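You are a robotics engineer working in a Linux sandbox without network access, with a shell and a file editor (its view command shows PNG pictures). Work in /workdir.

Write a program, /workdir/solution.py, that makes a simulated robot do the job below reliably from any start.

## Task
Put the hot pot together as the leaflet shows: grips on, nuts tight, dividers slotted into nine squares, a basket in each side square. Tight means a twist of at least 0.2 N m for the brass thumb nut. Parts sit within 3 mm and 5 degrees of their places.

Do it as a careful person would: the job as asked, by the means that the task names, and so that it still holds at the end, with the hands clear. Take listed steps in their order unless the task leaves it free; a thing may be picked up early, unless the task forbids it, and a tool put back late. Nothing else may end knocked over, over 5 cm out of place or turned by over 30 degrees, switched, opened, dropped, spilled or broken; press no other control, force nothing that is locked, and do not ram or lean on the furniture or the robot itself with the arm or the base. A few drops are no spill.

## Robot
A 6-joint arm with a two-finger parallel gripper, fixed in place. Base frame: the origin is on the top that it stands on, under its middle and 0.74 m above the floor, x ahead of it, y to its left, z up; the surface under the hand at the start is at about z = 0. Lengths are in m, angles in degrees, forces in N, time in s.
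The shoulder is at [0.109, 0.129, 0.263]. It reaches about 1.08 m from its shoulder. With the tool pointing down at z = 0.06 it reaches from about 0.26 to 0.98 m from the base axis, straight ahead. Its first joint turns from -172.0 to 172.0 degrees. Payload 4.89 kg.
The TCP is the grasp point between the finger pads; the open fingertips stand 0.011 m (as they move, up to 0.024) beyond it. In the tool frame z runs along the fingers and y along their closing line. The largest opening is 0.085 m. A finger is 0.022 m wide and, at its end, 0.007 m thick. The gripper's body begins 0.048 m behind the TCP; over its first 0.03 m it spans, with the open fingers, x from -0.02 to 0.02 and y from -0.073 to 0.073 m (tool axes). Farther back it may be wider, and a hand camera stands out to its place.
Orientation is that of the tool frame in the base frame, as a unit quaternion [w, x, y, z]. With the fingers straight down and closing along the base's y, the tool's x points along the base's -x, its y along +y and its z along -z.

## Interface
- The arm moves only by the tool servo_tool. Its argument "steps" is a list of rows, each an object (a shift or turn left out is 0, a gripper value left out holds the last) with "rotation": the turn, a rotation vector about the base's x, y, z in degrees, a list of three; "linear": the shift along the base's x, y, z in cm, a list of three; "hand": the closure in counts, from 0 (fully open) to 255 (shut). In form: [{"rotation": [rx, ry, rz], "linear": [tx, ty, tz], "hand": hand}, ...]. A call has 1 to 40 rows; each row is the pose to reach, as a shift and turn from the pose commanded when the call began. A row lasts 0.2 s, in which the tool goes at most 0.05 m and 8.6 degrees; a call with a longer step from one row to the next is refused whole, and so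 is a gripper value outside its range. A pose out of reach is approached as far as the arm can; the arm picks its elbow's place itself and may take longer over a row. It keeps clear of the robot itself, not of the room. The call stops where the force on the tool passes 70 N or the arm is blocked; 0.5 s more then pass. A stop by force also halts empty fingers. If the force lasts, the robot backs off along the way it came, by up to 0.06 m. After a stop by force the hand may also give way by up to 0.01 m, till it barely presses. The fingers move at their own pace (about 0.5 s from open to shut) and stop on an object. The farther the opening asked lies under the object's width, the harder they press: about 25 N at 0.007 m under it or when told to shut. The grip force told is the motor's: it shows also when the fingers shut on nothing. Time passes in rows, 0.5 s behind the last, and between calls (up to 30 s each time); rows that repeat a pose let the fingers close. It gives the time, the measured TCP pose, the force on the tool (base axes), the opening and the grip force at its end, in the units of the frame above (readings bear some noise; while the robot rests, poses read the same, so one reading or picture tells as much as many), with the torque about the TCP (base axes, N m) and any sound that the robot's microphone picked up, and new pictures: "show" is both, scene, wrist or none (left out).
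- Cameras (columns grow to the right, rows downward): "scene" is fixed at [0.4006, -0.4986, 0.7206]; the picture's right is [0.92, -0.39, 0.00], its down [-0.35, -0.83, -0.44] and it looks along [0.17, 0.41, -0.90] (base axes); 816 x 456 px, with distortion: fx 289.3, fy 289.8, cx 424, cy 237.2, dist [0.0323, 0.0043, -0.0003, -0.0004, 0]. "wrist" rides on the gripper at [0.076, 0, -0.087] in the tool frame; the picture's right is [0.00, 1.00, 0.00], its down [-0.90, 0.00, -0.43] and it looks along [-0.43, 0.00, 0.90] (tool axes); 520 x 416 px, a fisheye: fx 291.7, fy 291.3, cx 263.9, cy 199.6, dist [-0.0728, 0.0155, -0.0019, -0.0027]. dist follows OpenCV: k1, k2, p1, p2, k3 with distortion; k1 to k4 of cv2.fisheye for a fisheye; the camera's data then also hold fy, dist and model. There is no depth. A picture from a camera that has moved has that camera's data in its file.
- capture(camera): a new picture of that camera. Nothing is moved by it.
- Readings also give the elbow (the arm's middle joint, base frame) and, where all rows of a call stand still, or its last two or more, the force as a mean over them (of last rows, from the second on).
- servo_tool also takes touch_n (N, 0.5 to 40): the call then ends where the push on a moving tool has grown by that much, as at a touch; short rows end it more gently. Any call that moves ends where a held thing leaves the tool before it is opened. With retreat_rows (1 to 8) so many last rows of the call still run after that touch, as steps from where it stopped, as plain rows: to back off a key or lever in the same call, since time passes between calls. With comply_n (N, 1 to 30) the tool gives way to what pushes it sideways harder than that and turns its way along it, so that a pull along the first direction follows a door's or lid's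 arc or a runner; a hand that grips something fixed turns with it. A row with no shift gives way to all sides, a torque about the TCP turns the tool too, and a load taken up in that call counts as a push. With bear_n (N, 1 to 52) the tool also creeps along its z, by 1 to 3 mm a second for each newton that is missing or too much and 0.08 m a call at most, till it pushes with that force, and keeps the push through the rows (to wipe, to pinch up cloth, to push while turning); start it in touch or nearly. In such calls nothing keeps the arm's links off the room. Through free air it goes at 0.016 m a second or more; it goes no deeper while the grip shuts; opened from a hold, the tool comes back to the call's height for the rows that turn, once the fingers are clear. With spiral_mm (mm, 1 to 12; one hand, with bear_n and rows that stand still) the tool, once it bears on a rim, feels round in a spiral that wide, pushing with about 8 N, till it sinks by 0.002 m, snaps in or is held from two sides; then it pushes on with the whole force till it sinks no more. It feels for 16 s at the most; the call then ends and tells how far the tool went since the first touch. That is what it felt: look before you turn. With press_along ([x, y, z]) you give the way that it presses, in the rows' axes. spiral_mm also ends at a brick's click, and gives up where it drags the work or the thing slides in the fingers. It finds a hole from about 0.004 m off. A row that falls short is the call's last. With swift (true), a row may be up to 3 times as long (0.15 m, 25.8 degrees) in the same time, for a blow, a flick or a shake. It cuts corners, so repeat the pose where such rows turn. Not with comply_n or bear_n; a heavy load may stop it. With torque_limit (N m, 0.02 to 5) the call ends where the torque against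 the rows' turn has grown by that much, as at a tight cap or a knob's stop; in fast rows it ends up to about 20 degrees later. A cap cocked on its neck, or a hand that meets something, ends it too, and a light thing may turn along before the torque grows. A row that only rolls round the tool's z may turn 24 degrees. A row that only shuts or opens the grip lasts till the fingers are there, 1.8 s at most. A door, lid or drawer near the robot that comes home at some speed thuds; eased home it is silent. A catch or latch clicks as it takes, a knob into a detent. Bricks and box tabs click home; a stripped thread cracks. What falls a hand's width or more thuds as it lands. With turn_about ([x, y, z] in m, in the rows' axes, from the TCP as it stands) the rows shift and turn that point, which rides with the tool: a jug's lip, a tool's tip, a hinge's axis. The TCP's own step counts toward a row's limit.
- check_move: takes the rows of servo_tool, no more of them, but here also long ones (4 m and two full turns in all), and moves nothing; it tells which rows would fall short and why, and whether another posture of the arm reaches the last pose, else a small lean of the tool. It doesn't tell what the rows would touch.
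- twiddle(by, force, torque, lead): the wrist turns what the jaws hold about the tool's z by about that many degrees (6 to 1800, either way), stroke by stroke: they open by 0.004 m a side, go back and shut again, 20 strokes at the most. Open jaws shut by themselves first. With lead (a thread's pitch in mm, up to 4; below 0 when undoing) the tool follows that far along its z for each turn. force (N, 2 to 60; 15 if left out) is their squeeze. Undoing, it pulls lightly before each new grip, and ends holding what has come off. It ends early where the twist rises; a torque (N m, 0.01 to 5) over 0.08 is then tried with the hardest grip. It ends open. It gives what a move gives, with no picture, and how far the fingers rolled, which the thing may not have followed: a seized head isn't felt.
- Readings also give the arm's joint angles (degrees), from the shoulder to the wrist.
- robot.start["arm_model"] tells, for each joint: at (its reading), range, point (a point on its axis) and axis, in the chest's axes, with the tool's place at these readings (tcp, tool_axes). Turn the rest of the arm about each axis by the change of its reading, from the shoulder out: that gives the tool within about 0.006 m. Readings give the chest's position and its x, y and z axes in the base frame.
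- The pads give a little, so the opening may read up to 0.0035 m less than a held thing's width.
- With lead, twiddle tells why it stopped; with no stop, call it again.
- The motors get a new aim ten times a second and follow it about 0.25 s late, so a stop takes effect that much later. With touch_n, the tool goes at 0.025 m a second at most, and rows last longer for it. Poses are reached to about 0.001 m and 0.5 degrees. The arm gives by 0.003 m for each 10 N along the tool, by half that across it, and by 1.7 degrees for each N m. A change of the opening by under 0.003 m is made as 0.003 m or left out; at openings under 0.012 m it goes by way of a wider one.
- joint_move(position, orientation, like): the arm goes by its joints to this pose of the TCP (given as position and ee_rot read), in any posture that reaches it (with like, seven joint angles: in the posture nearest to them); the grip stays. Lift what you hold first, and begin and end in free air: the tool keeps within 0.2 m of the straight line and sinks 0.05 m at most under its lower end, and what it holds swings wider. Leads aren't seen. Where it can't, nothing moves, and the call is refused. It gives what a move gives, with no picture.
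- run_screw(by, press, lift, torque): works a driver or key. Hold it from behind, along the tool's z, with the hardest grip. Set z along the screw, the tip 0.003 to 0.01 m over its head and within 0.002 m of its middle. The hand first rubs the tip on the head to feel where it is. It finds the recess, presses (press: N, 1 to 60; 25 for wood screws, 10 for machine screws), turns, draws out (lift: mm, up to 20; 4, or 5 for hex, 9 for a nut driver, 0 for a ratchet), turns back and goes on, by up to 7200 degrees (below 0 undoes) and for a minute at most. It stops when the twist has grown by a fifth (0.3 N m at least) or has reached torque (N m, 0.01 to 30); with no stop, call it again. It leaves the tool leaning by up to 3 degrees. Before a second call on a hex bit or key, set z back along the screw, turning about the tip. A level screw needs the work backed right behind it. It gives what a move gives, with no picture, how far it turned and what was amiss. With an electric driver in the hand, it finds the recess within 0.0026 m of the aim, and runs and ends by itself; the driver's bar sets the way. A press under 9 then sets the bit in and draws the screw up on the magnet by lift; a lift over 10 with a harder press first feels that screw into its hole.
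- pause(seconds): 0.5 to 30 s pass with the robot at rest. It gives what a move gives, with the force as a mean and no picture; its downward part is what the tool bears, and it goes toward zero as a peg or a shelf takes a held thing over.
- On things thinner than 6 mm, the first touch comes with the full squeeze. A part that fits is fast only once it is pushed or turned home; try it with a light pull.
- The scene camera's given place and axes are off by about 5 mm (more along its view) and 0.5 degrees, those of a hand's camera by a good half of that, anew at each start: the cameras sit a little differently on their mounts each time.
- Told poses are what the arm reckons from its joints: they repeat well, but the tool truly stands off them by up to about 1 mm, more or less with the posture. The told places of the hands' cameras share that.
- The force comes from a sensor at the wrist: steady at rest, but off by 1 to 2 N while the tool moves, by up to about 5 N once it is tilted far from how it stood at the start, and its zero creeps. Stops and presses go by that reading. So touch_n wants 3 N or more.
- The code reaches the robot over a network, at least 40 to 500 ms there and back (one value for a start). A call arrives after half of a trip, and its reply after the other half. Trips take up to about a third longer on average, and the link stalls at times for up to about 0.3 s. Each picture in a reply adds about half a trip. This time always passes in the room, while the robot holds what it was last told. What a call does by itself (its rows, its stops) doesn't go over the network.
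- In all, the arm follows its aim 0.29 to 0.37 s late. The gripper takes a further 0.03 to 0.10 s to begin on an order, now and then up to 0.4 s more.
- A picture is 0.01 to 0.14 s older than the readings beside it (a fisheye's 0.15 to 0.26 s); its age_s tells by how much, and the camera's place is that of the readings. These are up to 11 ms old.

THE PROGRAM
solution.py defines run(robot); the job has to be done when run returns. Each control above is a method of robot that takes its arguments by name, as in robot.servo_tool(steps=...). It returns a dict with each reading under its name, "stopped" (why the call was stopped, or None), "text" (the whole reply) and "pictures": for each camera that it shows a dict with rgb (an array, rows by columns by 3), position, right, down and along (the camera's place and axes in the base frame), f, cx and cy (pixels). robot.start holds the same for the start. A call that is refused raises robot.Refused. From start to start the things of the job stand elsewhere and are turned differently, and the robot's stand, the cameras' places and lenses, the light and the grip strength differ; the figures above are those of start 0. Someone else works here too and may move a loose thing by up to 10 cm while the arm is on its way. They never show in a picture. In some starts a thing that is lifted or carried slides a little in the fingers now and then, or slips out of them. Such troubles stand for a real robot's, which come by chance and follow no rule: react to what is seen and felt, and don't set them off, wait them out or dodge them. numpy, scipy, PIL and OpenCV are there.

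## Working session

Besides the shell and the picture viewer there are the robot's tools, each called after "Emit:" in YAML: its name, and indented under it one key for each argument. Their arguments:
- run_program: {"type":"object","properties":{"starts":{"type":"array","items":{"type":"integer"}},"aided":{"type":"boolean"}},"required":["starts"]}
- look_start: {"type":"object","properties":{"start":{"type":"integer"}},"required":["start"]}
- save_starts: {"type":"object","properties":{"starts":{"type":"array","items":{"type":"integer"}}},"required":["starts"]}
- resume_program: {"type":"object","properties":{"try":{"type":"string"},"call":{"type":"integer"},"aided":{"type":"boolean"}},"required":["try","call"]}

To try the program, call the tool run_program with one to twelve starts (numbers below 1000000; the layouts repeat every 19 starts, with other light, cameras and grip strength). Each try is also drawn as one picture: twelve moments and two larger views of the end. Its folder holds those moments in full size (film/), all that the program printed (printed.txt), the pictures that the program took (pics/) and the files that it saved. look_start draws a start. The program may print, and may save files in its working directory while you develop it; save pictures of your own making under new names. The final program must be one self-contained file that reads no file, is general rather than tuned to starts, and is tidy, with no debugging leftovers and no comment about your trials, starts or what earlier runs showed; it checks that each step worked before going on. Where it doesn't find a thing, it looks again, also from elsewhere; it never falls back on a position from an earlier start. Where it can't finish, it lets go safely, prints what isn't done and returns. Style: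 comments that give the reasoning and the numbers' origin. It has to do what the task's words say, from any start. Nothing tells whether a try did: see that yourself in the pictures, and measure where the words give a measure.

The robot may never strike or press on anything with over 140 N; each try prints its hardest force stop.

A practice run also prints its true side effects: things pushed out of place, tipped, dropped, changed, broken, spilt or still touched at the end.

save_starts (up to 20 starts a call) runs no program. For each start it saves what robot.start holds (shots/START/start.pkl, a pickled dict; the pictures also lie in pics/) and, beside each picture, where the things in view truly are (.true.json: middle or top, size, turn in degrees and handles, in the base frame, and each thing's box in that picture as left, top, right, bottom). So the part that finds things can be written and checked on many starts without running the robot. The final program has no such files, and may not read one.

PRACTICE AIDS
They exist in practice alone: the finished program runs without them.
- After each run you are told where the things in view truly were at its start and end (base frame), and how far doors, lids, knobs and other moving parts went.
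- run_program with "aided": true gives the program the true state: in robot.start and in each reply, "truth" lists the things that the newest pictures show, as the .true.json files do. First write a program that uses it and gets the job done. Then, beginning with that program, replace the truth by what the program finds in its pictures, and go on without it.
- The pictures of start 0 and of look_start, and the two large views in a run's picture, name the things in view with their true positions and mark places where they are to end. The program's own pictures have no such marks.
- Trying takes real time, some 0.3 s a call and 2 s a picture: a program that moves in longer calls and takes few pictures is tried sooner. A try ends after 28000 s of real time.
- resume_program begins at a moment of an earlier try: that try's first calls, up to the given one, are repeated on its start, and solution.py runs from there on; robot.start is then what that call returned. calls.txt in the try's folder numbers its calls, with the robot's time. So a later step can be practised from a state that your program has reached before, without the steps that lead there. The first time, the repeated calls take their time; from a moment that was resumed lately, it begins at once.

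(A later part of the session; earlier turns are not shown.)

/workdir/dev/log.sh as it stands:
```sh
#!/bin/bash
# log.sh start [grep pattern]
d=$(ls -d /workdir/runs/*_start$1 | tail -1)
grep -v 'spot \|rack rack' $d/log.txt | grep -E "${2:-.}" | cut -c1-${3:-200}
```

```bash
cd /workdir; cat dev/src/40_find.py dev/src/50_measure.py
```

```text
# ---------------------------------------------------------------------------------- finding

class Plan:
    """A square of the table seen from above, put together from several pictures. What lies at
    the plan's height is sharp in it; other things are smeared, differently by each picture."""

    def __init__(self, views, centre, half, height, cell):
        ticks = np.arange(-half, half + cell / 2, cell)
        x, y = np.meshgrid(ticks + centre[0], ticks + centre[1])
        self.points = np.stack([x, y, np.full_like(x, height)], -1)
        self.cell = cell
        self.sights = []
        for view in views:
            sight = view.place - self.points
            steepness = sight[..., 2] / np.linalg.norm(sight, axis=-1)
            self.sights.append((view, view.project(self.points), steepness ** 6))

    def share(self, material):
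        """The material's share in each cell, steep pictures counting most; 0 where none shows."""
        total, weights = 0.0, 1e-9
        for view, pixels, weight in self.sights:
            value = view.at(view.looks[material], pixels)
            total = total + np.nan_to_num(value) * weight
            weights = weights + np.isfinite(value) * weight
        return (total / weights).astype(np.float32)

    def mean_over(self, image, shape, reach, yaw):
        """The mean of `image` over a shape (a test of x, y) laid on every cell, turned by `yaw`."""
        count = math.ceil(reach / self.cell)
        x, y = np.meshgrid(*[np.arange(-3 * count - 1, 3 * count + 2) * self.cell / 3] * 2)
        c, s = math.cos(math.radians(yaw)), math.sin(math.radians(yaw))
        fine = shape(x * c + y * s, y * c - x * s).astype(np.float32)
        kernel = cv2.resize(fine, (2 * count + 1,) * 2, interpolation=cv2.INTER_AREA)
        return cv2.filter2D(image, -1, kernel / kernel.sum(), borderType=cv2.BORDER_CONSTANT)

    def peaks(self, score_at, yaws, least, apart, allowed=True):
        """The best places and turns by `score_at(yaw)`, as (score, [x, y, 0], yaw), best first."""
        scores = np.array([score_at(yaw) for yaw in yaws])
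        best = scores.max(0) * allowed
        found = []
        while best.max() > least:
            at = np.unravel_index(best.argmax(), best.shape)
            found.append((float(best[at]), self.points[at] * [1, 1, 0], yaws[scores[:, at[0], at[1]].argmax()]))
            best[np.linalg.norm(self.points - self.points[at], axis=-1) < apart] = 0.0
        return found


def rectangle(half_x, half_y, middle_x=0.0):
    return lambda x, y: (np.abs(x - middle_x) < half_x) & (np.abs(y) < half_y)


def ring(inner, outer):
    return lambda x, y: (np.hypot(x, y) >= inner) & (np.hypot(x, y) < outer)


def frame(half_x, half_y, gap, width):
    outer = rectangle(half_x + gap + width, half_y + gap + width)
    return lambda x, y: outer(x, y) & ~rectangle(half_x + gap, half_y + gap)(x, y)


def spot_pots(views, centre, half):
    """Steel discs of the pot's size with the table round them and a lug on either side."""
    plan = Plan(views, centre, half, 0.064, 0.005)
    steel, table = plan.share("steel"), plan.share("table")
    disc = plan.mean_over(steel, ring(0.0, 0.106), 0.11, 0.0) * plan.mean_over(table, ring(0.121, 0.14), 0.14, 0.0)

    def score(yaw):
        lugs = plan.mean_over(steel, lambda x, y: rectangle(0.02, 0.033, 0.14)(np.abs(x), y), 0.165, yaw)
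        return disc * (1.0 + lugs) / 2

    return plan.peaks(score, np.arange(0.0, 180.0, 4.0), 0.2, 0.15)


def spot_leaflets(views, pot):
    """The leaflet's lower edge, 0.42 long: paper behind it, table before it and past its ends
    (which tells it from the table's own edge). The yaw points from that edge to the back."""
    plan = Plan(views, pot, 0.6, 0.0, 0.005)
    paper, table = plan.share("paper"), plan.share("table")

    def past_ends(x, y):
        return rectangle(0.015, 0.245, 0.015)(x, y) & (np.abs(y) > 0.215)

    def score(yaw):
        return (plan.mean_over(paper, rectangle(0.015, 0.21, 0.015), 0.215, yaw)
                * plan.mean_over(table, rectangle(0.015, 0.21, -0.015), 0.215, yaw)
                * (0.3 + 0.7 * plan.mean_over(table, past_ends, 0.25, yaw))
                * ((plan.points - pot) @ heading(yaw) > 0.12))

    near = np.linalg.norm(plan.points - pot, axis=-1) < 0.35
    return plan.peaks(score, np.arange(0.0, 360.0, 3.0), 0.35, 0.3, near)


def spot_wall(views, leaflet):
    """The wall stands along the table's edge behind the leaflet, which may be some degrees askew to
    it. That edge shows to both sides of the leaflet; where it doesn't, the leaflet's back stands in."""
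    plan = Plan(views, leaflet.place, 0.65, 0.0, 0.005)
    table, points = plan.share("table").ravel(), plan.points.reshape(-1, 3) - leaflet.place
    found = [(0.2, LEAFLET_DEPTH, leaflet.yaw)]
    for yaw in leaflet.yaw + np.arange(-12.0, 12.1, 0.5):
        back, side, _ = (points @ level_axes(yaw)).T
        beside = np.abs(np.abs(side) - 0.45) < 0.15
        sums, depths = np.histogram(back[beside], 60, (0.05, 0.35), weights=table[beside])
        steps = np.correlate(sums / np.histogram(back[beside], depths)[0], [0.5, 0.5, -0.5, -0.5])
        found.append((steps.max(), depths[steps.argmax() + 2], yaw))
    _, depth, yaw = max(found)
    note('wall', *max(found))  #DBG
    return upright("wall", leaflet.place + depth * heading(yaw), yaw)


# What each loose thing shows from above: material, height, its shape, a band round it that is
# free of that material, and the reach of both.
PATCHES = {"grip": ("wood", 0.012, rectangle(0.038, 0.012), frame(0.040, 0.014, 0.006, 0.008), 0.062),
           "nut": ("brass", 0.011, ring(0.003, 0.012), ring(0.020, 0.028), 0.028),
           "basket": ("red", 0.098, ring(0.0, 0.007), ring(0.020, 0.028), 0.028),
           "rack": ("rack", 0.020, ring(0.0, 0.060), ring(0.130, 0.160), 0.160)}


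def spot_parts(views, kind, centre, half, blocks):
    """Things of a kind that lie clear of these obstacles. The table has to show round them,
    which rules out the leaflet's drawings and the furniture."""
    material, height, shape, band, reach = PATCHES[kind]
    plan = Plan(views, centre, half + reach, height, 0.006 if kind == "rack" else 0.002)
    stuff = plan.share(material)
    allowed = plan.mean_over(plan.share("table"), band, reach, 0.0) > 0.25
    allowed &= np.linalg.norm((plan.points - centre)[..., :2], axis=-1) < half
    if blocks:
        allowed[allowed] = distance(plan.points[allowed] * [1, 1, 0], blocks) > 0.006

    def score(yaw):
        return plan.mean_over(stuff, shape, reach, yaw) - plan.mean_over(stuff, band, reach, yaw)

    yaws = np.arange(0.0, 180.0, 6.0) if kind == "grip" else [0.0]
    return plan.peaks(score, yaws, 0.4, 0.75 * reach, allowed)


def spot_dividers(views, rack):
    """The dividers' faces mirror the table and the rack, but their top edges show as grey lines."""
    plan = Plan(views, rack, 0.2, RACK_TOP, 0.001)
    steel = plan.share("steel")

    def score(yaw):
        return (plan.mean_over(steel, rectangle(0.101, 0.0013), 0.11, yaw)
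                - plan.mean_over(steel, frame(0.101, 0.0013, 0.003, 0.005), 0.11, yaw))

    near = np.linalg.norm((plan.points - rack)[..., :2], axis=-1) < 0.11
    rough = plan.peaks(score, np.arange(0.0, 180.0, 2.0), 0.12, 1.0, near)
    if not rough:
        return []
    found = []
    for peak in plan.peaks(score, rough[0][2] + np.arange(-3.0, 3.1, 0.5), 0.3, 0.02, near):
        # A line also fits fairly well when shifted along itself; keep the best on each line.
        if all(abs((peak[1] - other[1]) @ heading(other[2] + 90.0)) > 0.015 for other in found):
            found.append(peak)
    return found


# ---------------------------------------------------------------------------------- measuring

def circle(radius, count, middle_x=0.0):
    """Points on a level circle, and the outward direction at each."""
    out = heading(np.arange(count) * 360.0 / count)
    return out * radius + [middle_x, 0.0, 0.0], out


def sides(start, end, outward, count):
    """Points on a level line and on its mirror image through the origin."""
    points, out = np.linspace([*start, 0.0], [*end, 0.0], count), np.tile([*outward, 0.0], (count, 1))
    return np.vstack([points, -points]), np.vstack([out, -out])


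def silhouette(eye, curve, low, high, rounding=0.0):
    """The outline of an upright prism with rounded edges: its lower edge where a side faces the
    eye, else its upper one. Rows of (point, direction along the edge, direction outward)."""
    points, out = curve
    facing = ((eye - points) * out).sum(1) > 0
    core = points - rounding * out + np.where(facing, low + rounding, high - rounding)[:, None] * UP
    along = np.cross(UP, out)
    normal = unit(np.cross(along, core - eye))
    normal *= np.sign((normal * out).sum(1))[:, None]
    return np.stack([core + rounding * normal, along, normal], 1)


def hole(eye, radius, middle_x, top):
    points, out = circle(radius, 16, middle_x)
    return silhouette(eye, (points, -out), top, top)


def pot_outline(eye, grips):
    """The rim where the table shows behind it, and what is bare of the lugs. The first grip
    goes on the lug at +x."""
    points, out = circle(RIM_RADIUS, 180)
    clear = (out @ eye < RIM_RADIUS - 0.016) & (np.abs(points[:, 1]) > LUG_HALF_WIDTH)
    curves = [sides((0.121, y), (0.157, y), (0, np.sign(y)), 28) for y in (LUG_HALF_WIDTH, -LUG_HALF_WIDTH)]
    curves.append(sides((LUG_END, -0.029), (LUG_END, 0.029), (1, 0), 24))
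    lugs = np.vstack([silhouette(eye, curve, LUG_TOP - 0.003, LUG_TOP) for curve in curves])
    x = lugs[:, 0, 0]
    bare = (np.abs(x) < STUD_X - GRIP_HALF[1] - 0.002) | (grips == 0) | ((grips == 1) & (x < 0))
    return np.vstack([silhouette(eye, (points[clear], out[clear]), 0.0, RIM_TOP, 0.0064), lugs[bare]])


def grip_outline(eye):
    x, y = GRIP_HALF
    curves = [sides((0.004 - x, y), (x - 0.004, y), (0, 1), 24), sides((x, 0.003 - y), (x, y - 0.003), (1, 0), 16)]
    return np.vstack([silhouette(eye, curve, 0.0, GRIP_HEIGHT) for curve in curves]
                     + [hole(eye, 0.0032 if k else 0.0036, k * HOLE_PITCH, GRIP_HEIGHT) for k in (-1, 0, 1)])


def nut_outline(eye):
    return np.vstack([silhouette(eye, circle(NUT_RADIUS, 64), NUT_COLLAR, NUT_HEIGHT, 0.001),
                      hole(eye, 0.003, 0.0, NUT_HEIGHT)])


def knob_outline(eye):
    return silhouette(eye, circle(KNOB_RADIUS, 36), KNOB_FOOT, KNOB_TOP, 0.006)


def basket_outline(eye):
    rim = silhouette(eye, circle(BASKET_RADIUS, 96), BASKET_RIM - 0.0024, BASKET_RIM, 0.0012)
    return np.vstack([knob_outline(eye), rim])


# For each kind: its outline, a mix of red, green and blue that is higher on it than beside it,
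# and the least step in that mix that counts as its edge (about a third of the step in good light).
NOT_GREEN = (0.5, -1.0, 0.5)
POT_KINDS = ("pot", "pot with one grip", "pot with two grips")
OUTLINES = {**{kind: (functools.partial(pot_outline, grips=grips), NOT_GREEN, 9.0)
               for grips, kind in enumerate(POT_KINDS)},
            "grip": (grip_outline, (1.0, -1.0, 0.0), 8.0),
            "nut": (nut_outline, (1.0, 0.0, -1.0), 14.0),
            "basket": (basket_outline, (1.0, -1.0, 0.0), 10.0),
            "knob": (knob_outline, (1.0, -1.0, 0.0), 15.0)}


def trace(view, thing, reach):
    """Looks for the thing's outline within `reach` pixels of where it should show. Returns the
    outline's points that were found, the pixels and normals there, and how many were in sight."""
    outline, mix, least = OUTLINES[thing.kind]
    points, along, out = np.moveaxis(outline((view.place - thing.place) @ thing.axes), 1, 0)
    pixels = view.project(thing.point(points))
    tangent = unit(view.project(thing.point(points + 1e-4 * along)) - pixels)
    normal = tangent[:, ::-1] * [1, -1]
    normal *= np.sign(((view.project(thing.point(points + 1e-4 * out)) - pixels) * normal).sum(1))[:, None]

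    offsets = np.arange(-reach - 4.0, reach + 4.1, 0.5)
    across = pixels[:, None] + normal[:, None] * offsets[:, None]
    image = view.rgb @ np.float32(mix)
    if thing.kind in POT_KINDS:
        image[view.burnt] = np.nan                     # glare on the steel spreads past its edge
    profile = np.mean([view.at(image, across + side * tangent[:, None]) for side in (-1, 0, 1)], axis=0)
    in_sight = np.isfinite(profile[:, np.abs(offsets) < 4.1]).all(1)

    # The edge is the strongest step down; its place follows from the area under that step.
    windows = np.lib.stride_tricks.sliding_window_view(profile, 17, axis=1)
    drop = np.nan_to_num(windows[..., 2:8].mean(-1) - windows[..., 9:15].mean(-1), nan=-1.0)
    best = drop.argmax(1)
    window = windows[np.arange(len(best)), best]
    inside, outside = window[:, 1:4].mean(1), window[:, 13:16].mean(1)
    step = np.maximum(inside - outside, 1e-6)
    shift = 0.5 * (((window[:, 4:13] - outside[:, None]) / step[:, None]).sum(1) - 4.5)
    found = (step > least) & (np.abs(shift) < 1.0)
    edges = pixels + normal * (offsets[best + 8] + shift)[:, None]
    return points[found], edges[found], normal[found], in_sight.sum()


def spread(x, y, z, about_x, about_y, about_z):
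    """How far a thing may be from where it is thought to be, along and about its own axes."""
    return np.array([x, y, z, *np.radians([about_x, about_y, about_z])])


ON_TABLE = spread(0.02, 0.02, 0.0001, 0.005, 0.005, 10.0)
UNTURNED = spread(0.02, 0.02, 0.0001, 0.005, 0.005, 0.3)
MOUNT = spread(0.003, 0.003, 0.003, 0.3, 0.3, 0.3)     # as the robot's description gives it


def softened(miss):
    """A miss as it counts in a least-squares fit in which the large ones hardly matter."""
    return np.sign(miss) * np.sqrt(np.log1p(miss ** 2))


def fit(views, thing, leeway, reaches=(8, 4, 2), calibrate=False):
    """Moves a thing, and with `calibrate` also the camera's mount, till its outline lies on the
    edges in the pictures. Returns the thing, the share of the outline that then lies within a
    pixel of an edge, and the mount."""
    scale = np.concatenate([leeway, MOUNT]) if calibrate else leeway
    state = np.zeros(len(scale))
    for reach in reaches:
        traces = [trace(view, thing.moved(state * scale), reach) for view in views]

        def misses(state):
            moved = thing.moved(state * scale)
            for view in views if calibrate else ():
                view.set_mount(state[6:] * MOUNT)
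            return np.concatenate([((view.project(moved.point(points)) - edges) * normals).sum(1)
                                   for view, (points, edges, normals, _) in zip(views, traces)])

        def costs(state):
            # Edges are good to about half a pixel; those much farther off are someone else's.
            soft = max(0.5, reach / 5)
            return np.concatenate([softened(misses(state) / soft), state])

        state = least_squares(costs, state, max_nfev=25).x
    share = (np.abs(misses(state)) < 1.0).sum() / max(20, sum(t[3] for t in traces))
    return thing.moved(state * scale), share, (state * scale)[6:]


def top_edge(view, divider, along):
    """Colours across a divider's top edge, 5 mm to either side, at these places along it. The
    band lies at the foot of the 3 mm chamfers, where the divider has its full length."""
    x, y = np.meshgrid(along, np.arange(-0.005, 0.0051, 0.0005))
    points = divider.point(np.stack([x, y, np.full_like(x, DIVIDER_HEIGHT - 0.003)], -1))
    return np.stack([view.read(view.rgb[..., channel], points) for channel in range(3)], -1)


def divider_shift(view, divider, ends=(1, -1)):
    """How far along itself a divider stands from where it is thought to be, by the given ends of
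    its top edge, and how plainly (0 to 1) they show. The edge differs from both its sides."""
    shifts = np.arange(-0.034, 0.0341, 0.00025)
    step = np.repeat([1.0, -1.0], 16) / 16             # 4 mm of edge, then 4 mm without
    scores = []
    for end in ends:
        band = top_edge(view, divider, end * DIVIDER_HALF + shifts)
        band = np.stack([band.mean(-1), 3.0 * band @ NOT_GREEN], -1)
        contrast = np.minimum(*[np.linalg.norm(band[7:14] - side, axis=-1) for side in (band[:7], band[14:])])
        shows = ramp(contrast.max(0), 12.0, 36.0)
        scores.append(np.nan_to_num(np.correlate(shows, end * step, "valid")))
    score = (np.mean(scores, 0) + np.min(scores, 0)) / 2
    best = score.argmax()
    return shifts[best + 15] + 0.000125, score[best]


def slots_up(view, divider, ends=(1, -1)):
    """Whether the top edge is broken at the slots towards these ends. An open slot shows the wooden
    rack, and has under half of the steel's blue; a mere reflection seldom takes a quarter."""
    def dip(end):
        along = end * SLOT_X + np.arange(-0.012, 0.0121, 0.0005)
        blue = np.convolve(np.nan_to_num(top_edge(view, divider, along)[6:15, :, 2]).max(0), np.ones(3) / 3, "valid")
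        return 1.0 - blue[13:-13].min() / max(1.0, min(blue[:8].mean(), blue[-8:].mean()))

    note('dip', [dip(end) for end in ends])  #DBG
    return np.mean([dip(end) for end in ends]) > 0.3
```

Emit:
run_program:
  starts: [57,61,62,66,38,16]

```text
start 57: the program ran to its end; ended at 1278 s after 435 calls; force stops 0; side effects: none; picture: runs/041_start57/film.png
truly, at the start (base frame, m): hot pot middle [0.58, -0.306, 0.042], turned -180.0 degrees; divider middle [0.918, -0.213, 0.039], turned -102.0 degrees; divider middle [0.879, -0.204, 0.039], turned -102.0 degrees; divider middle [0.839, -0.196, 0.039], turned -102.0 degrees; divider middle [0.8, -0.187, 0.039], turned -102.0 degrees; dipping basket middle [0.574, -0.111, 0.055], turned 140.0 degrees; dipping basket middle [0.094, -0.444, 0.055], turned -120.0 degrees; dipping basket middle [0.324, -0.289, 0.055], turned -45.0 degrees; dipping basket middle [0.225, -0.304, 0.055], turned 6.0 degrees; wooden grip middle [0.235, -0.521, 0.007], turned 116.0 degrees; wooden grip middle [0.415, -0.047, 0.007], turned 61.0 degrees; brass thumb nut middle [0.366, -0.424, 0.007], turned -165.0 degrees; brass thumb nut middle [0.283, -0.404, 0.007], turned -81.0 degrees
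truly, at the end (base frame, m): hot pot middle [0.579, -0.304, 0.042], turned 180.0 degrees; divider middle [0.579, -0.34, 0.033], turned 180.0 degrees; divider middle [0.579, -0.268, 0.033], turned 180.0 degrees; divider middle [0.615, -0.305, 0.033], turned -90.0 degrees; divider middle [0.544, -0.304, 0.033], turned -90.0 degrees; dipping basket middle [0.654, -0.303, 0.059], turned 125.0 degrees; dipping basket middle [0.58, -0.377, 0.059], turned -74.0 degrees; dipping basket middle [0.506, -0.303, 0.059], turned -30.0 degrees; dipping basket middle [0.579, -0.231, 0.059], turned 36.0 degrees; wooden grip middle [0.434, -0.304, 0.065], turned 180.0 degrees; wooden grip middle [0.726, -0.304, 0.065], turned 0.0 degrees; brass thumb nut middle [0.725, -0.304, 0.079], turned -142.0 degrees; brass thumb nut middle [0.433, -0.304, 0.079], turned -72.0 degrees; leaflet middle [0.567, -0.599, 0.133], turned -175.0 degrees; divider rack middle [0.859, -0.2, 0.014], turned 168.0 degrees

start 61: the program ran to its end; ended at 1317 s after 433 calls; force stops 0; side effects: none; picture: runs/041_start61/film.png
truly, at the start (base frame, m): 
truly, at the end (base frame, m): hot pot middle [0.312, -0.497, 0.042], turned -91.0 degrees; divider middle [0.276, -0.497, 0.033], turned -90.0 degrees; divider middle [0.348, -0.497, 0.033], turned -91.0 degrees; divider middle [0.312, -0.533, 0.033], turned 0.0 degrees; divider middle [0.312, -0.461, 0.033], turned -1.0 degrees; dipping basket middle [0.238, -0.496, 0.059], turned -86.0 degrees; dipping basket middle [0.314, -0.424, 0.059], turned -149.0 degrees; dipping basket middle [0.311, -0.57, 0.059], turned -169.0 degrees; dipping basket middle [0.385, -0.498, 0.059], turned -16.0 degrees; wooden grip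 middle [0.311, -0.643, 0.065], turned 89.0 degrees; wooden grip middle [0.313, -0.351, 0.065], turned 90.0 degrees; brass thumb nut middle [0.31, -0.643, 0.079], turned 112.0 degrees; brass thumb nut middle [0.313, -0.351, 0.079], turned -85.0 degrees; leaflet middle [0.618, -0.405, 0.133], turned -91.0 degrees; divider rack middle [0.393, -0.174, 0.014], turned -93.0 degrees

start 62: the program ran to its end; ended at 3390 s after 1116 calls; force stops 0; side effects: none; picture: runs/041_start62/film.png
truly, at the start (base frame, m): hot pot middle [0.541, -0.203, 0.042], turned 27.0 degrees; divider middle [0.344, 0.094, 0.039], turned 49.0 degrees; divider middle [0.374, 0.068, 0.039], turned 49.0 degrees; divider middle [0.404, 0.042, 0.039], turned 49.0 degrees; divider middle [0.435, 0.016, 0.039], turned 49.0 degrees; dipping basket middle [0.643, -0.389, 0.055], turned 133.0 degrees; dipping basket middle [0.871, -0.219, 0.055], turned -169.0 degrees; dipping basket middle [0.549, -0.556, 0.055], turned 23.0 degrees; dipping basket middle [0.671, -0.493, 0.055], turned -6.0 degrees; wooden grip middle [0.893, -0.333, 0.007], turned -90.0 degrees; wooden grip middle [0.773, -0.312, 0.007], turned 123.0 degrees; brass thumb nut middle [0.791, -0.522, 0.007], turned -145.0 degrees; brass thumb nut middle [0.692, -0.338, 0.007], turned 13.0 degrees; divider rack middle [0.389, 0.055, 0.014], turned -41.0 degrees; leaflet middle [0.741, 0.036, 0.133], turned -46.0 degrees
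truly, at the end (base frame, m): hot pot middle [0.541, -0.203, 0.042], turned 27.0 degrees; divider middle [0.344, 0.094, 0.039], turned 49.0 degrees; divider middle [0.374, 0.068, 0.039], turned 49.0 degrees; divider middle [0.404, 0.042, 0.039], turned 49.0 degrees; divider middle [0.435, 0.016, 0.039], turned 49.0 degrees; dipping basket middle [0.643, -0.389, 0.055], turned 133.0 degrees; dipping basket middle [0.871, -0.219, 0.055], turned -169.0 degrees; dipping basket middle [0.549, -0.556, 0.055], turned 23.0 degrees; dipping basket middle [0.671, -0.493, 0.055], turned -6.0 degrees; wooden grip middle [0.412, -0.27, 0.065], turned -153.0 degrees; wooden grip middle [0.671, -0.135, 0.065], turned -153.0 degrees; brass thumb nut middle [1.285, -0.314, 0.012], turned -125.0 degrees; brass thumb nut middle [0.692, -0.338, 0.007], turned 13.0 degrees; leaflet middle [0.741, 0.036, 0.133], turned -46.0 degrees
Setback: it slipped out of the fingers
Setback: the nut is nowhere to be seen
Setback: the nut is nowhere to be seen
Setback: the nut is nowhere to be seen
Setback: the nut is nowhere to be seen
Setback: the nut is nowhere to be seen
Setback: the nut is nowhere to be seen
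Setback: the nut is nowhere to be seen
Setback: the nut is nowhere to be seen
Stopped: too many setbacks. Not done: nut, nut, divider, divider, divider, divider, basket, basket, basket, basket.

start 66: the program ran to its end; ended at 1551 s after 564 calls; force stops 0; side effects: none; picture: runs/041_start66/film.png
truly, at the start (base frame, m): hot pot middle [0.532, -0.15, 0.042], turned -40.0 degrees; divider middle [0.316, 0.155, 0.039], turned 43.0 degrees; divider middle [0.344, 0.126, 0.039], turned 43.0 degrees; divider middle [0.371, 0.097, 0.039], turned 43.0 degrees; divider middle [0.399, 0.068, 0.039], turned 43.0 degrees; dipping basket middle [0.74, -0.397, 0.055], turned -170.0 degrees; dipping basket middle [0.671, -0.476, 0.055], turned -138.0 degrees; dipping basket middle [0.974, -0.349, 0.055], turned 170.0 degrees; dipping basket middle [0.816, -0.457, 0.055], turned 142.0 degrees; wooden grip middle [0.408, -0.305, 0.007], turned -92.0 degrees; wooden grip middle [0.651, -0.333, 0.007], turned 131.0 degrees; brass thumb nut middle [0.752, -0.231, 0.007], turned 129.0 degrees; brass thumb nut middle [0.938, -0.476, 0.007], turned -110.0 degrees; divider rack middle [0.357, 0.112, 0.014], turned -47.0 degrees; leaflet middle [0.744, 0.002, 0.133], turned -46.0 degrees
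truly, at the end (base frame, m): hot pot middle [0.53, -0.15, 0.042], turned -40.0 degrees; divider middle [0.507, -0.177, 0.033], turned -40.0 degrees; divider middle [0.553, -0.122, 0.033], turned -40.0 degrees; divider middle [0.557, -0.173, 0.033], turned 50.0 degrees; divider middle [0.503, -0.126, 0.033], turned 50.0 degrees; dipping basket middle [0.587, -0.198, 0.059], turned -165.0 degrees; dipping basket middle [0.475, -0.103, 0.059], turned -118.0 degrees; dipping basket middle [0.577, -0.093, 0.059], turned 175.0 degrees; dipping basket middle [0.483, -0.204, 0.059], turned 146.0 degrees; wooden grip middle [0.419, -0.056, 0.065], turned -40.0 degrees; wooden grip middle [0.642, -0.244, 0.065], turned 140.0 degrees; brass thumb nut middle [0.419, -0.056, 0.079], turned 120.0 degrees; brass thumb nut middle [0.642, -0.244, 0.079], turned -119.0 degrees; leaflet middle [0.744, 0.002, 0.133], turned -46.0 degrees; divider rack middle [0.357, 0.112, 0.014], turned -46.0 degrees
Setback: the jaws shut to 0.0 mm, which is no nut
Setback: a basket has left its place
Setback: a basket has left its place

start 38: the program ran to its end; ended at 1375 s after 436 calls; force stops 0; side effects: none; picture: runs/041_start38/film.png
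truly, at the start (base frame, m): hot pot middle [0.58, -0.306, 0.042], turned -180.0 degrees; divider middle [0.918, -0.213, 0.039], turned -102.0 degrees; divider middle [0.879, -0.204, 0.039], turned -102.0 degrees; divider middle [0.839, -0.196, 0.039], turned -102.0 degrees; divider middle [0.8, -0.187, 0.039], turned -102.0 degrees; dipping basket middle [0.574, -0.111, 0.055], turned 140.0 degrees; dipping basket middle [0.094, -0.444, 0.055], turned -120.0 degrees; dipping basket middle [0.324, -0.289, 0.055], turned -45.0 degrees; dipping basket middle [0.225, -0.304, 0.055], turned 6.0 degrees; wooden grip middle [0.235, -0.521, 0.007], turned 116.0 degrees; wooden grip middle [0.415, -0.047, 0.007], turned 61.0 degrees; brass thumb nut middle [0.366, -0.424, 0.007], turned -165.0 degrees; brass thumb nut middle [0.283, -0.404, 0.007], turned -81.0 degrees; leaflet middle [0.567, -0.599, 0.133], turned -175.0 degrees
truly, at the end (base frame, m): hot pot middle [0.579, -0.304, 0.042], turned 180.0 degrees; divider middle [0.579, -0.34, 0.033], turned 179.0 degrees; divider middle [0.579, -0.268, 0.033], turned 179.0 degrees; divider middle [0.614, -0.305, 0.033], turned -90.0 degrees; divider middle [0.543, -0.303, 0.033], turned -90.0 degrees; dipping basket middle [0.652, -0.305, 0.059], turned 125.0 degrees; dipping basket middle [0.506, -0.303, 0.059], turned -80.0 degrees; dipping basket middle [0.578, -0.378, 0.059], turned -30.0 degrees; dipping basket middle [0.581, -0.231, 0.059], turned 50.0 degrees; wooden grip middle [0.433, -0.303, 0.065], turned 179.0 degrees; wooden grip middle [0.725, -0.306, 0.065], turned -1.0 degrees; brass thumb nut middle [0.433, -0.303, 0.079], turned -159.0 degrees; brass thumb nut middle [0.725, -0.305, 0.079], turned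 -61.0 degrees; leaflet middle [0.567, -0.599, 0.133], turned -175.0 degrees; divider rack middle [0.859, -0.2, 0.014], turned 168.0 degrees

start 16: the program ran to its end; ended at 1601 s after 564 calls; force stops 0; side effects: none; picture: runs/041_start16/film.png
truly, at the start (base frame, m): hot pot middle [0.204, 0.557, 0.042], turned -170.0 degrees; divider middle [0.295, 0.946, 0.039], turned -3.0 degrees; divider middle [0.293, 0.906, 0.039], turned -3.0 degrees; divider middle [0.291, 0.866, 0.039], turned -3.0 degrees; divider middle [0.29, 0.826, 0.039], turned -3.0 degrees; dipping basket middle [0.308, 0.072, 0.055], turned -171.0 degrees; dipping basket middle [0.126, 0.346, 0.055], turned 104.0 degrees; dipping basket middle [0.442, 0.437, 0.055], turned -107.0 degrees; dipping basket middle [0.233, 0.259, 0.055], turned -6.0 degrees; wooden grip middle [0.468, 0.115, 0.007], turned -124.0 degrees; wooden grip middle [0.326, 0.322, 0.007], turned 41.0 degrees; brass thumb nut middle [0.398, 0.345, 0.007], turned -118.0 degrees; brass thumb nut middle [0.291, 0.18, 0.007], turned -177.0 degrees
truly, at the end (base frame, m): hot pot middle [0.203, 0.564, 0.042], turned -171.0 degrees; divider middle [0.208, 0.528, 0.033], turned 8.0 degrees; divider middle [0.197, 0.599, 0.033], turned 9.0 degrees; divider middle [0.167, 0.559, 0.033], turned -81.0 degrees; divider middle [0.238, 0.569, 0.033], turned -81.0 degrees; dipping basket middle [0.214, 0.493, 0.059], turned -117.0 degrees; dipping basket middle [0.191, 0.637, 0.059], turned 98.0 degrees; dipping basket middle [0.276, 0.574, 0.059], turned -83.0 degrees; dipping basket middle [0.131, 0.553, 0.059], turned 17.0 degrees; wooden grip middle [0.058, 0.543, 0.065], turned 9.0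 degrees; wooden grip middle [0.347, 0.585, 0.065], turned 9.0 degrees; brass thumb nut middle [0.058, 0.542, 0.079], turned -87.0 degrees; brass thumb nut middle [0.347, 0.586, 0.079], turned -158.0 degrees; leaflet middle [0.614, 0.539, 0.133], turned -91.0 degrees
Setback: the jaws shut to 0.0 mm, which is no nut
Setback: the divider does not go into its place
```

```bash
cd /workdir; ls runs | tail -8; dev/log.sh 62 . 220 | sed -n 20,75p
```

```text
039_start62
040_start62
041_start16
041_start38
041_start57
041_start61
041_start62
041_start66
[60 148.9] pot pot with one grip[541.6,-202.3,-0.1 yaw 27.33 tilt 0.0,0.0] 0.9851 [ 0.0517 -0.2219 -0.0749]
[67 170.2] hover grip[893.5,-331.9,0.0 yaw -0.27 tilt 0.0,-0.0] 0.8594 [-0.116   0.4156  0.001 ]
[73 183.3] shut 0.028 0.0281 41.9 [ 0.894  -0.3326  0.0277  0.0003  0.3438  0.1146] (0.4 0.7 0.6)
[73 183.3] grasp grip[893.5,-331.9,0.0 yaw -0.27 tilt 0.0,0.0] 0 0
[74 184.7] load grip 0 [0.0861 0.8493 0.0034] 0.002826 0.9111
[77 192.7] pot pot with one grip[542.7,-201.4,0.0 yaw 27.57 tilt -0.0,-0.0] 1 [1.0337 0.9099 0.0306]
[77 192.7] load grip 0 [-0.3291  0.6755  0.0743] 0.1061 0.9
[77 192.7] load grip 0.005 [-0.3546  0.6746  0.1066] 0.09164 0.9
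[82 205.2]   STOP servo_tool stopped in row 22: touch (0.4122 -0.2705 0.0861) (0.4 0.5 0.6) 0.0281
[82 205.2] lowered 0.4012 (0.4 0.5 0.6)
[82 205.2] aside 0.5255
[85 210.2] sits grip 0.8906 [ 0.9439  0.2425 -0.084 ]
[85 210.2] == nut False None
[91 225.7] pot pot with two grips[541.4,-202.2,0.0 yaw 27.28 tilt -0.0,0.0] 1 [-0.2335  0.1039  0.0133]
[96 236.7] hover nut[790.8,-520.2,-0.0 yaw 79.30 tilt 0.0,0.0] 0.6625 [-0.81  2.08 -0.  ]
[102 249.8] shut 0.025 0.0257 42.2 [  0.79  -0.52   0.03 104.79  -0.16  -0.02] (0.4 0.3 0.1)
[102 249.8] grasp nut[790.8,-520.2,-0.0 yaw 0.00 tilt 0.0,0.0] 105 0
[103 251.2] load nut 0 [ 1.3078  0.9979 -0.0022] -0.0003491 0.8605
[105 255.4]   STOP servo_tool stopped in row 5: the held thing left the tool (0.7821 -0.4244 0.1614) (0.9 0.5 -0.1) 0
[105 255.4]   SOUND (heard: thud)
[105 255.4] TROUBLE it slipped out of the fingers
[105 255.4] == nut True None
[106 257.1] == nut False [ 0.7826 -0.4238  0.1614]
[109 263.8] pot pot with two grips[541.2,-202.4,-0.0 yaw 27.30 tilt 0.0,-0.0] 1 [-0.1769 -0.2214 -0.0203]
[118 290.9] near ()
[127 320.9] near ()
[136 348.0] near ()
[145 375.4] near ()
[153 396.8] near ()
[162 423.8] near ()
[171 452.0] near ()
[179 475.9] body nut[410.7,137.1,36.1 yaw -58.26 tilt 0.2,56.8] 97.47 2 ((98 2) (99 177) (85 97) (86 85))
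[179 475.9] near ((nut[410.7,137.1,36.1 yaw -58.26 tilt 0.2,56.8] 0.2917))
[192 523.9] near ()
[203 575.7] near ()
[212 603.6] near ()
[221 632.2] near ()
[221 632.2] TROUBLE the nut is nowhere to be seen
[221 632.2] == nut True [ 0.7826 -0.4238  0.1614]
[221 632.2] == nut False [ 0.7826 -0.4238  0.1614]
[224 639.0] pot pot with two grips[541.7,-202.8,0.0 yaw 27.24 tilt 0.0,0.0] 1 [ 0.4455 -0.3782  0.0343]
[232 660.6] near ()
[241 689.8] near ()
[250 717.9] near ()
[259 745.7] near ()
[267 767.5] near ()
[276 795.5] near ()
[285 822.3] near ()
[293 846.1] body nut[386.0,136.7,-16.7 yaw -59.14 tilt -0.1,-57.2] 93.73 3 ((160 3) (160 178) (138 81) (134 94))
[293 846.1] body nut[438.3,113.4,33.6 yaw -60.34 tilt -0.1,56.6] 98.79 2 ((63 3) (63 177) (52 99) (53 83))
[293 846.1] body nut[456.9,174.8,112.2 yaw 89.04 tilt 0.0,57.3] 89.4 2 ((149 10) (149 172) (143 89) (146 93))
[293 846.1] near ((nut[386.0,136.7,-16.7 yaw -59.14 tilt -0.1,-57.2] 0.6458) (nut[438.3,113.4,33.6 yaw -60.34 tilt -0.1,56.6] 0.4375) (nut[456.9,174.8,112.2 yaw 89.04 tilt 0.0,57.3] 0.3125))
[302 876.7] near ()
[311 903.6] near ()
[320 933.4] near ()
[328 956.0] near ()
```

```bash
cd /workdir; dev/log.sh 66 'TROUBLE|sits|==|located|near|body|stage|pinch|set down|shut|hover' 220 | sed -n '8,30p;50,120p'
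```

```text
[92 196.5] sits grip 0.9219 [ 0.6264  0.4231 -0.0296]
[92 196.5] == nut False None
[103 219.3] hover nut[751.6,-232.2,-0.0 yaw 39.79 tilt 0.0,0.0] 0.7875 [-1.12 -3.01 -0.  ]
[109 230.6] shut 0.025 0 32.8 [ 0.75 -0.23  0.03 45.18 -0.26  0.02] (-0.5 0.2 0.6)
[111 233.8] TROUBLE the jaws shut to 0.0 mm, which is no nut
[111 233.8] == nut True None
[114 239.3] == nut False [ 0.7516 -0.2322 -0.    ]
[126 269.1] body nut[699.3,-163.6,0.8 yaw 74.88 tilt -3.0,4.7] 5.607 4 ((25 6) (30 154) (33 35) (32 147))
[126 269.1] near ((nut[699.3,-163.6,0.8 yaw 74.88 tilt -3.0,4.7] 1))
[135 294.8] body nut[700.2,-163.6,-0.6 yaw -240.00 tilt 0.0,0.0] 1.945e-05 4 ((37 0) (47 172) (174 90) (182 90))
[135 294.8] near ((nut[700.2,-163.6,-0.6 yaw -240.00 tilt 0.0,0.0] 0.9844))
[135 294.8] located nut[700.2,-163.6,-0.6 yaw -240.00 tilt 0.0,0.0] 1.945e-05
[135 294.8] == nut False None
[146 319.2] hover nut[700.3,-163.5,0.0 yaw 15.02 tilt 0.0,0.0] 0.7375 [ 0.15 -1.86  0.  ]
[152 330.5] shut 0.025 0.026 44.8 [ 0.7  -0.16  0.03 15.06 -0.21 -0.14] (-0.3 0.1 0.9)
[171 363.6] shut 0.025 0.0256 44.7 [ 0.42 -0.06  0.11 19.34  0.15 -0.21] (-1.3 1.8 0.8)
[180 535.4] == nut False None
[195 581.0] hover nut[936.8,-477.2,-0.0 yaw -247.97 tilt 0.0,-0.0] 0.9625 [ 0.0716  0.0262 -0.0012]
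[198 587.9] shut 0.025 0.0256 45.1 [  0.93  -0.47   0.03 119.66 -29.68   0.37] (-3.7 0.9 0.5)
[221 629.3] shut 0.025 0.0256 44.9 [  0.64  -0.24   0.11 125.08   0.16   0.31] (0.5 0.7 1)
[231 807.6] == divider False None
[246 841.7] hover 0.875 0.968
[252 853.0] shut 0.002 0.0021 38.6 [  0.32   0.16   0.07  43.16 -19.87  -0.18] (-0.8 -0.8 0.8)
[438 1277.1] shut 0.0152 0.016 44.9 [   0.74   -0.4     0.11 -104.95    0.16   -0.02] (-0.4 0.2 0.9)
[450 1302.5] sits basket 1 [ 0.6555 -0.6276  0.03  ]
[450 1302.5] == basket False None
[461 1325.1] hover basket[972.3,-350.1,0.1 yaw -225.04 tilt 0.0,-0.0] 0.9016 [-0.425   1.1561  0.059 ]
[467 1336.5] shut 0.0152 0.0155 45.2 [  0.97  -0.35   0.1  134.92 -29.76  -0.34] (-3.8 1.9 1)
[479 1363.0] sits basket 1 [ 0.3178  0.8744 -0.0015]
[479 1363.0] == inspect False None
[489 1389.6] sits basket 1 [ 0.6579 -0.8186 -0.0008]
[491 1392.7] sits basket 1 [-0.36  2.21 -0.  ]
[491 1392.7] TROUBLE a basket has left its place
[491 1392.7] == basket True None
[491 1392.7] == basket False [ 0.4821 -0.2072  0.099 ]
[503 1420.0] body basket[485.0,-209.3,6.1 yaw -210.02 tilt -2.6,1.1] 2.836 4 ((20 3) (70 176) (141 83) (134 87) (153 46) (132 53))
[503 1420.0] near ((basket[485.0,-209.3,6.1 yaw -210.02 tilt -2.6,1.1] 0.9844))
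[512 1444.1] body basket[483.2,-209.3,4.3 yaw -239.08 tilt -2.3,0.8] 2.392 4 ((-9 3) (62 178) (147 87) (124 93) (-13 2) (-6 3))
[512 1444.1] near ((basket[483.2,-209.3,4.3 yaw -239.08 tilt -2.3,0.8] 0.9688))
[512 1444.1] located basket[483.2,-209.3,4.3 yaw -239.08 tilt -2.3,0.8] 2.392
[514 1448.5] sits basket 1 [-0.17  1.9  -0.  ]
[514 1448.5] == inspect False None
[522 1464.4] sits basket 1 [ 0.4471 -0.8246  0.0037]
[524 1467.6] sits basket 1 [ 0.2498 -0.4825  0.0063]
[526 1470.7] sits basket 1 [-0.3835  0.4879  0.0069]
[528 1473.9] sits basket 1 [-0.37  2.29  0.  ]
[528 1473.9] TROUBLE a basket has left its place
[528 1473.9] == basket True None
[528 1473.9] == basket False [ 0.482  -0.2077  0.099 ]
[540 1502.4] body basket[482.9,-210.7,6.1 yaw 45.04 tilt -2.1,-2.3] 3.154 4 ((8 3) (34 176) (107 115) (157 82) (136 53) (126 51))
[540 1502.4] near ((basket[482.9,-210.7,6.1 yaw 45.04 tilt -2.1,-2.3] 1))
[548 1521.2] body basket[484.3,-210.4,4.4 yaw -194.25 tilt -1.9,2.6] 3.247 4 ((-12 3) (46 177) (120 87) (147 86) (-21 3) (152 39))
[548 1521.2] near ((basket[484.3,-210.4,4.4 yaw -194.25 tilt -1.9,2.6] 0.9844))
[548 1521.2] located basket[484.3,-210.4,4.4 yaw -194.25 tilt -1.9,2.6] 3.247
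[550 1525.7] sits basket 1 [-0.06  1.66 -0.  ]
[550 1525.7] == inspect False None
[558 1541.6] sits basket 1 [ 0.7869 -0.6464 -0.0008]
[560 1544.8] sits basket 1 [ 0.3746 -0.3967 -0.0018]
[562 1547.9] sits basket 1 [-0.3829  0.741  -0.0015]
[564 1551.2] sits basket 1 [-0.11  2.02 -0.  ]
```

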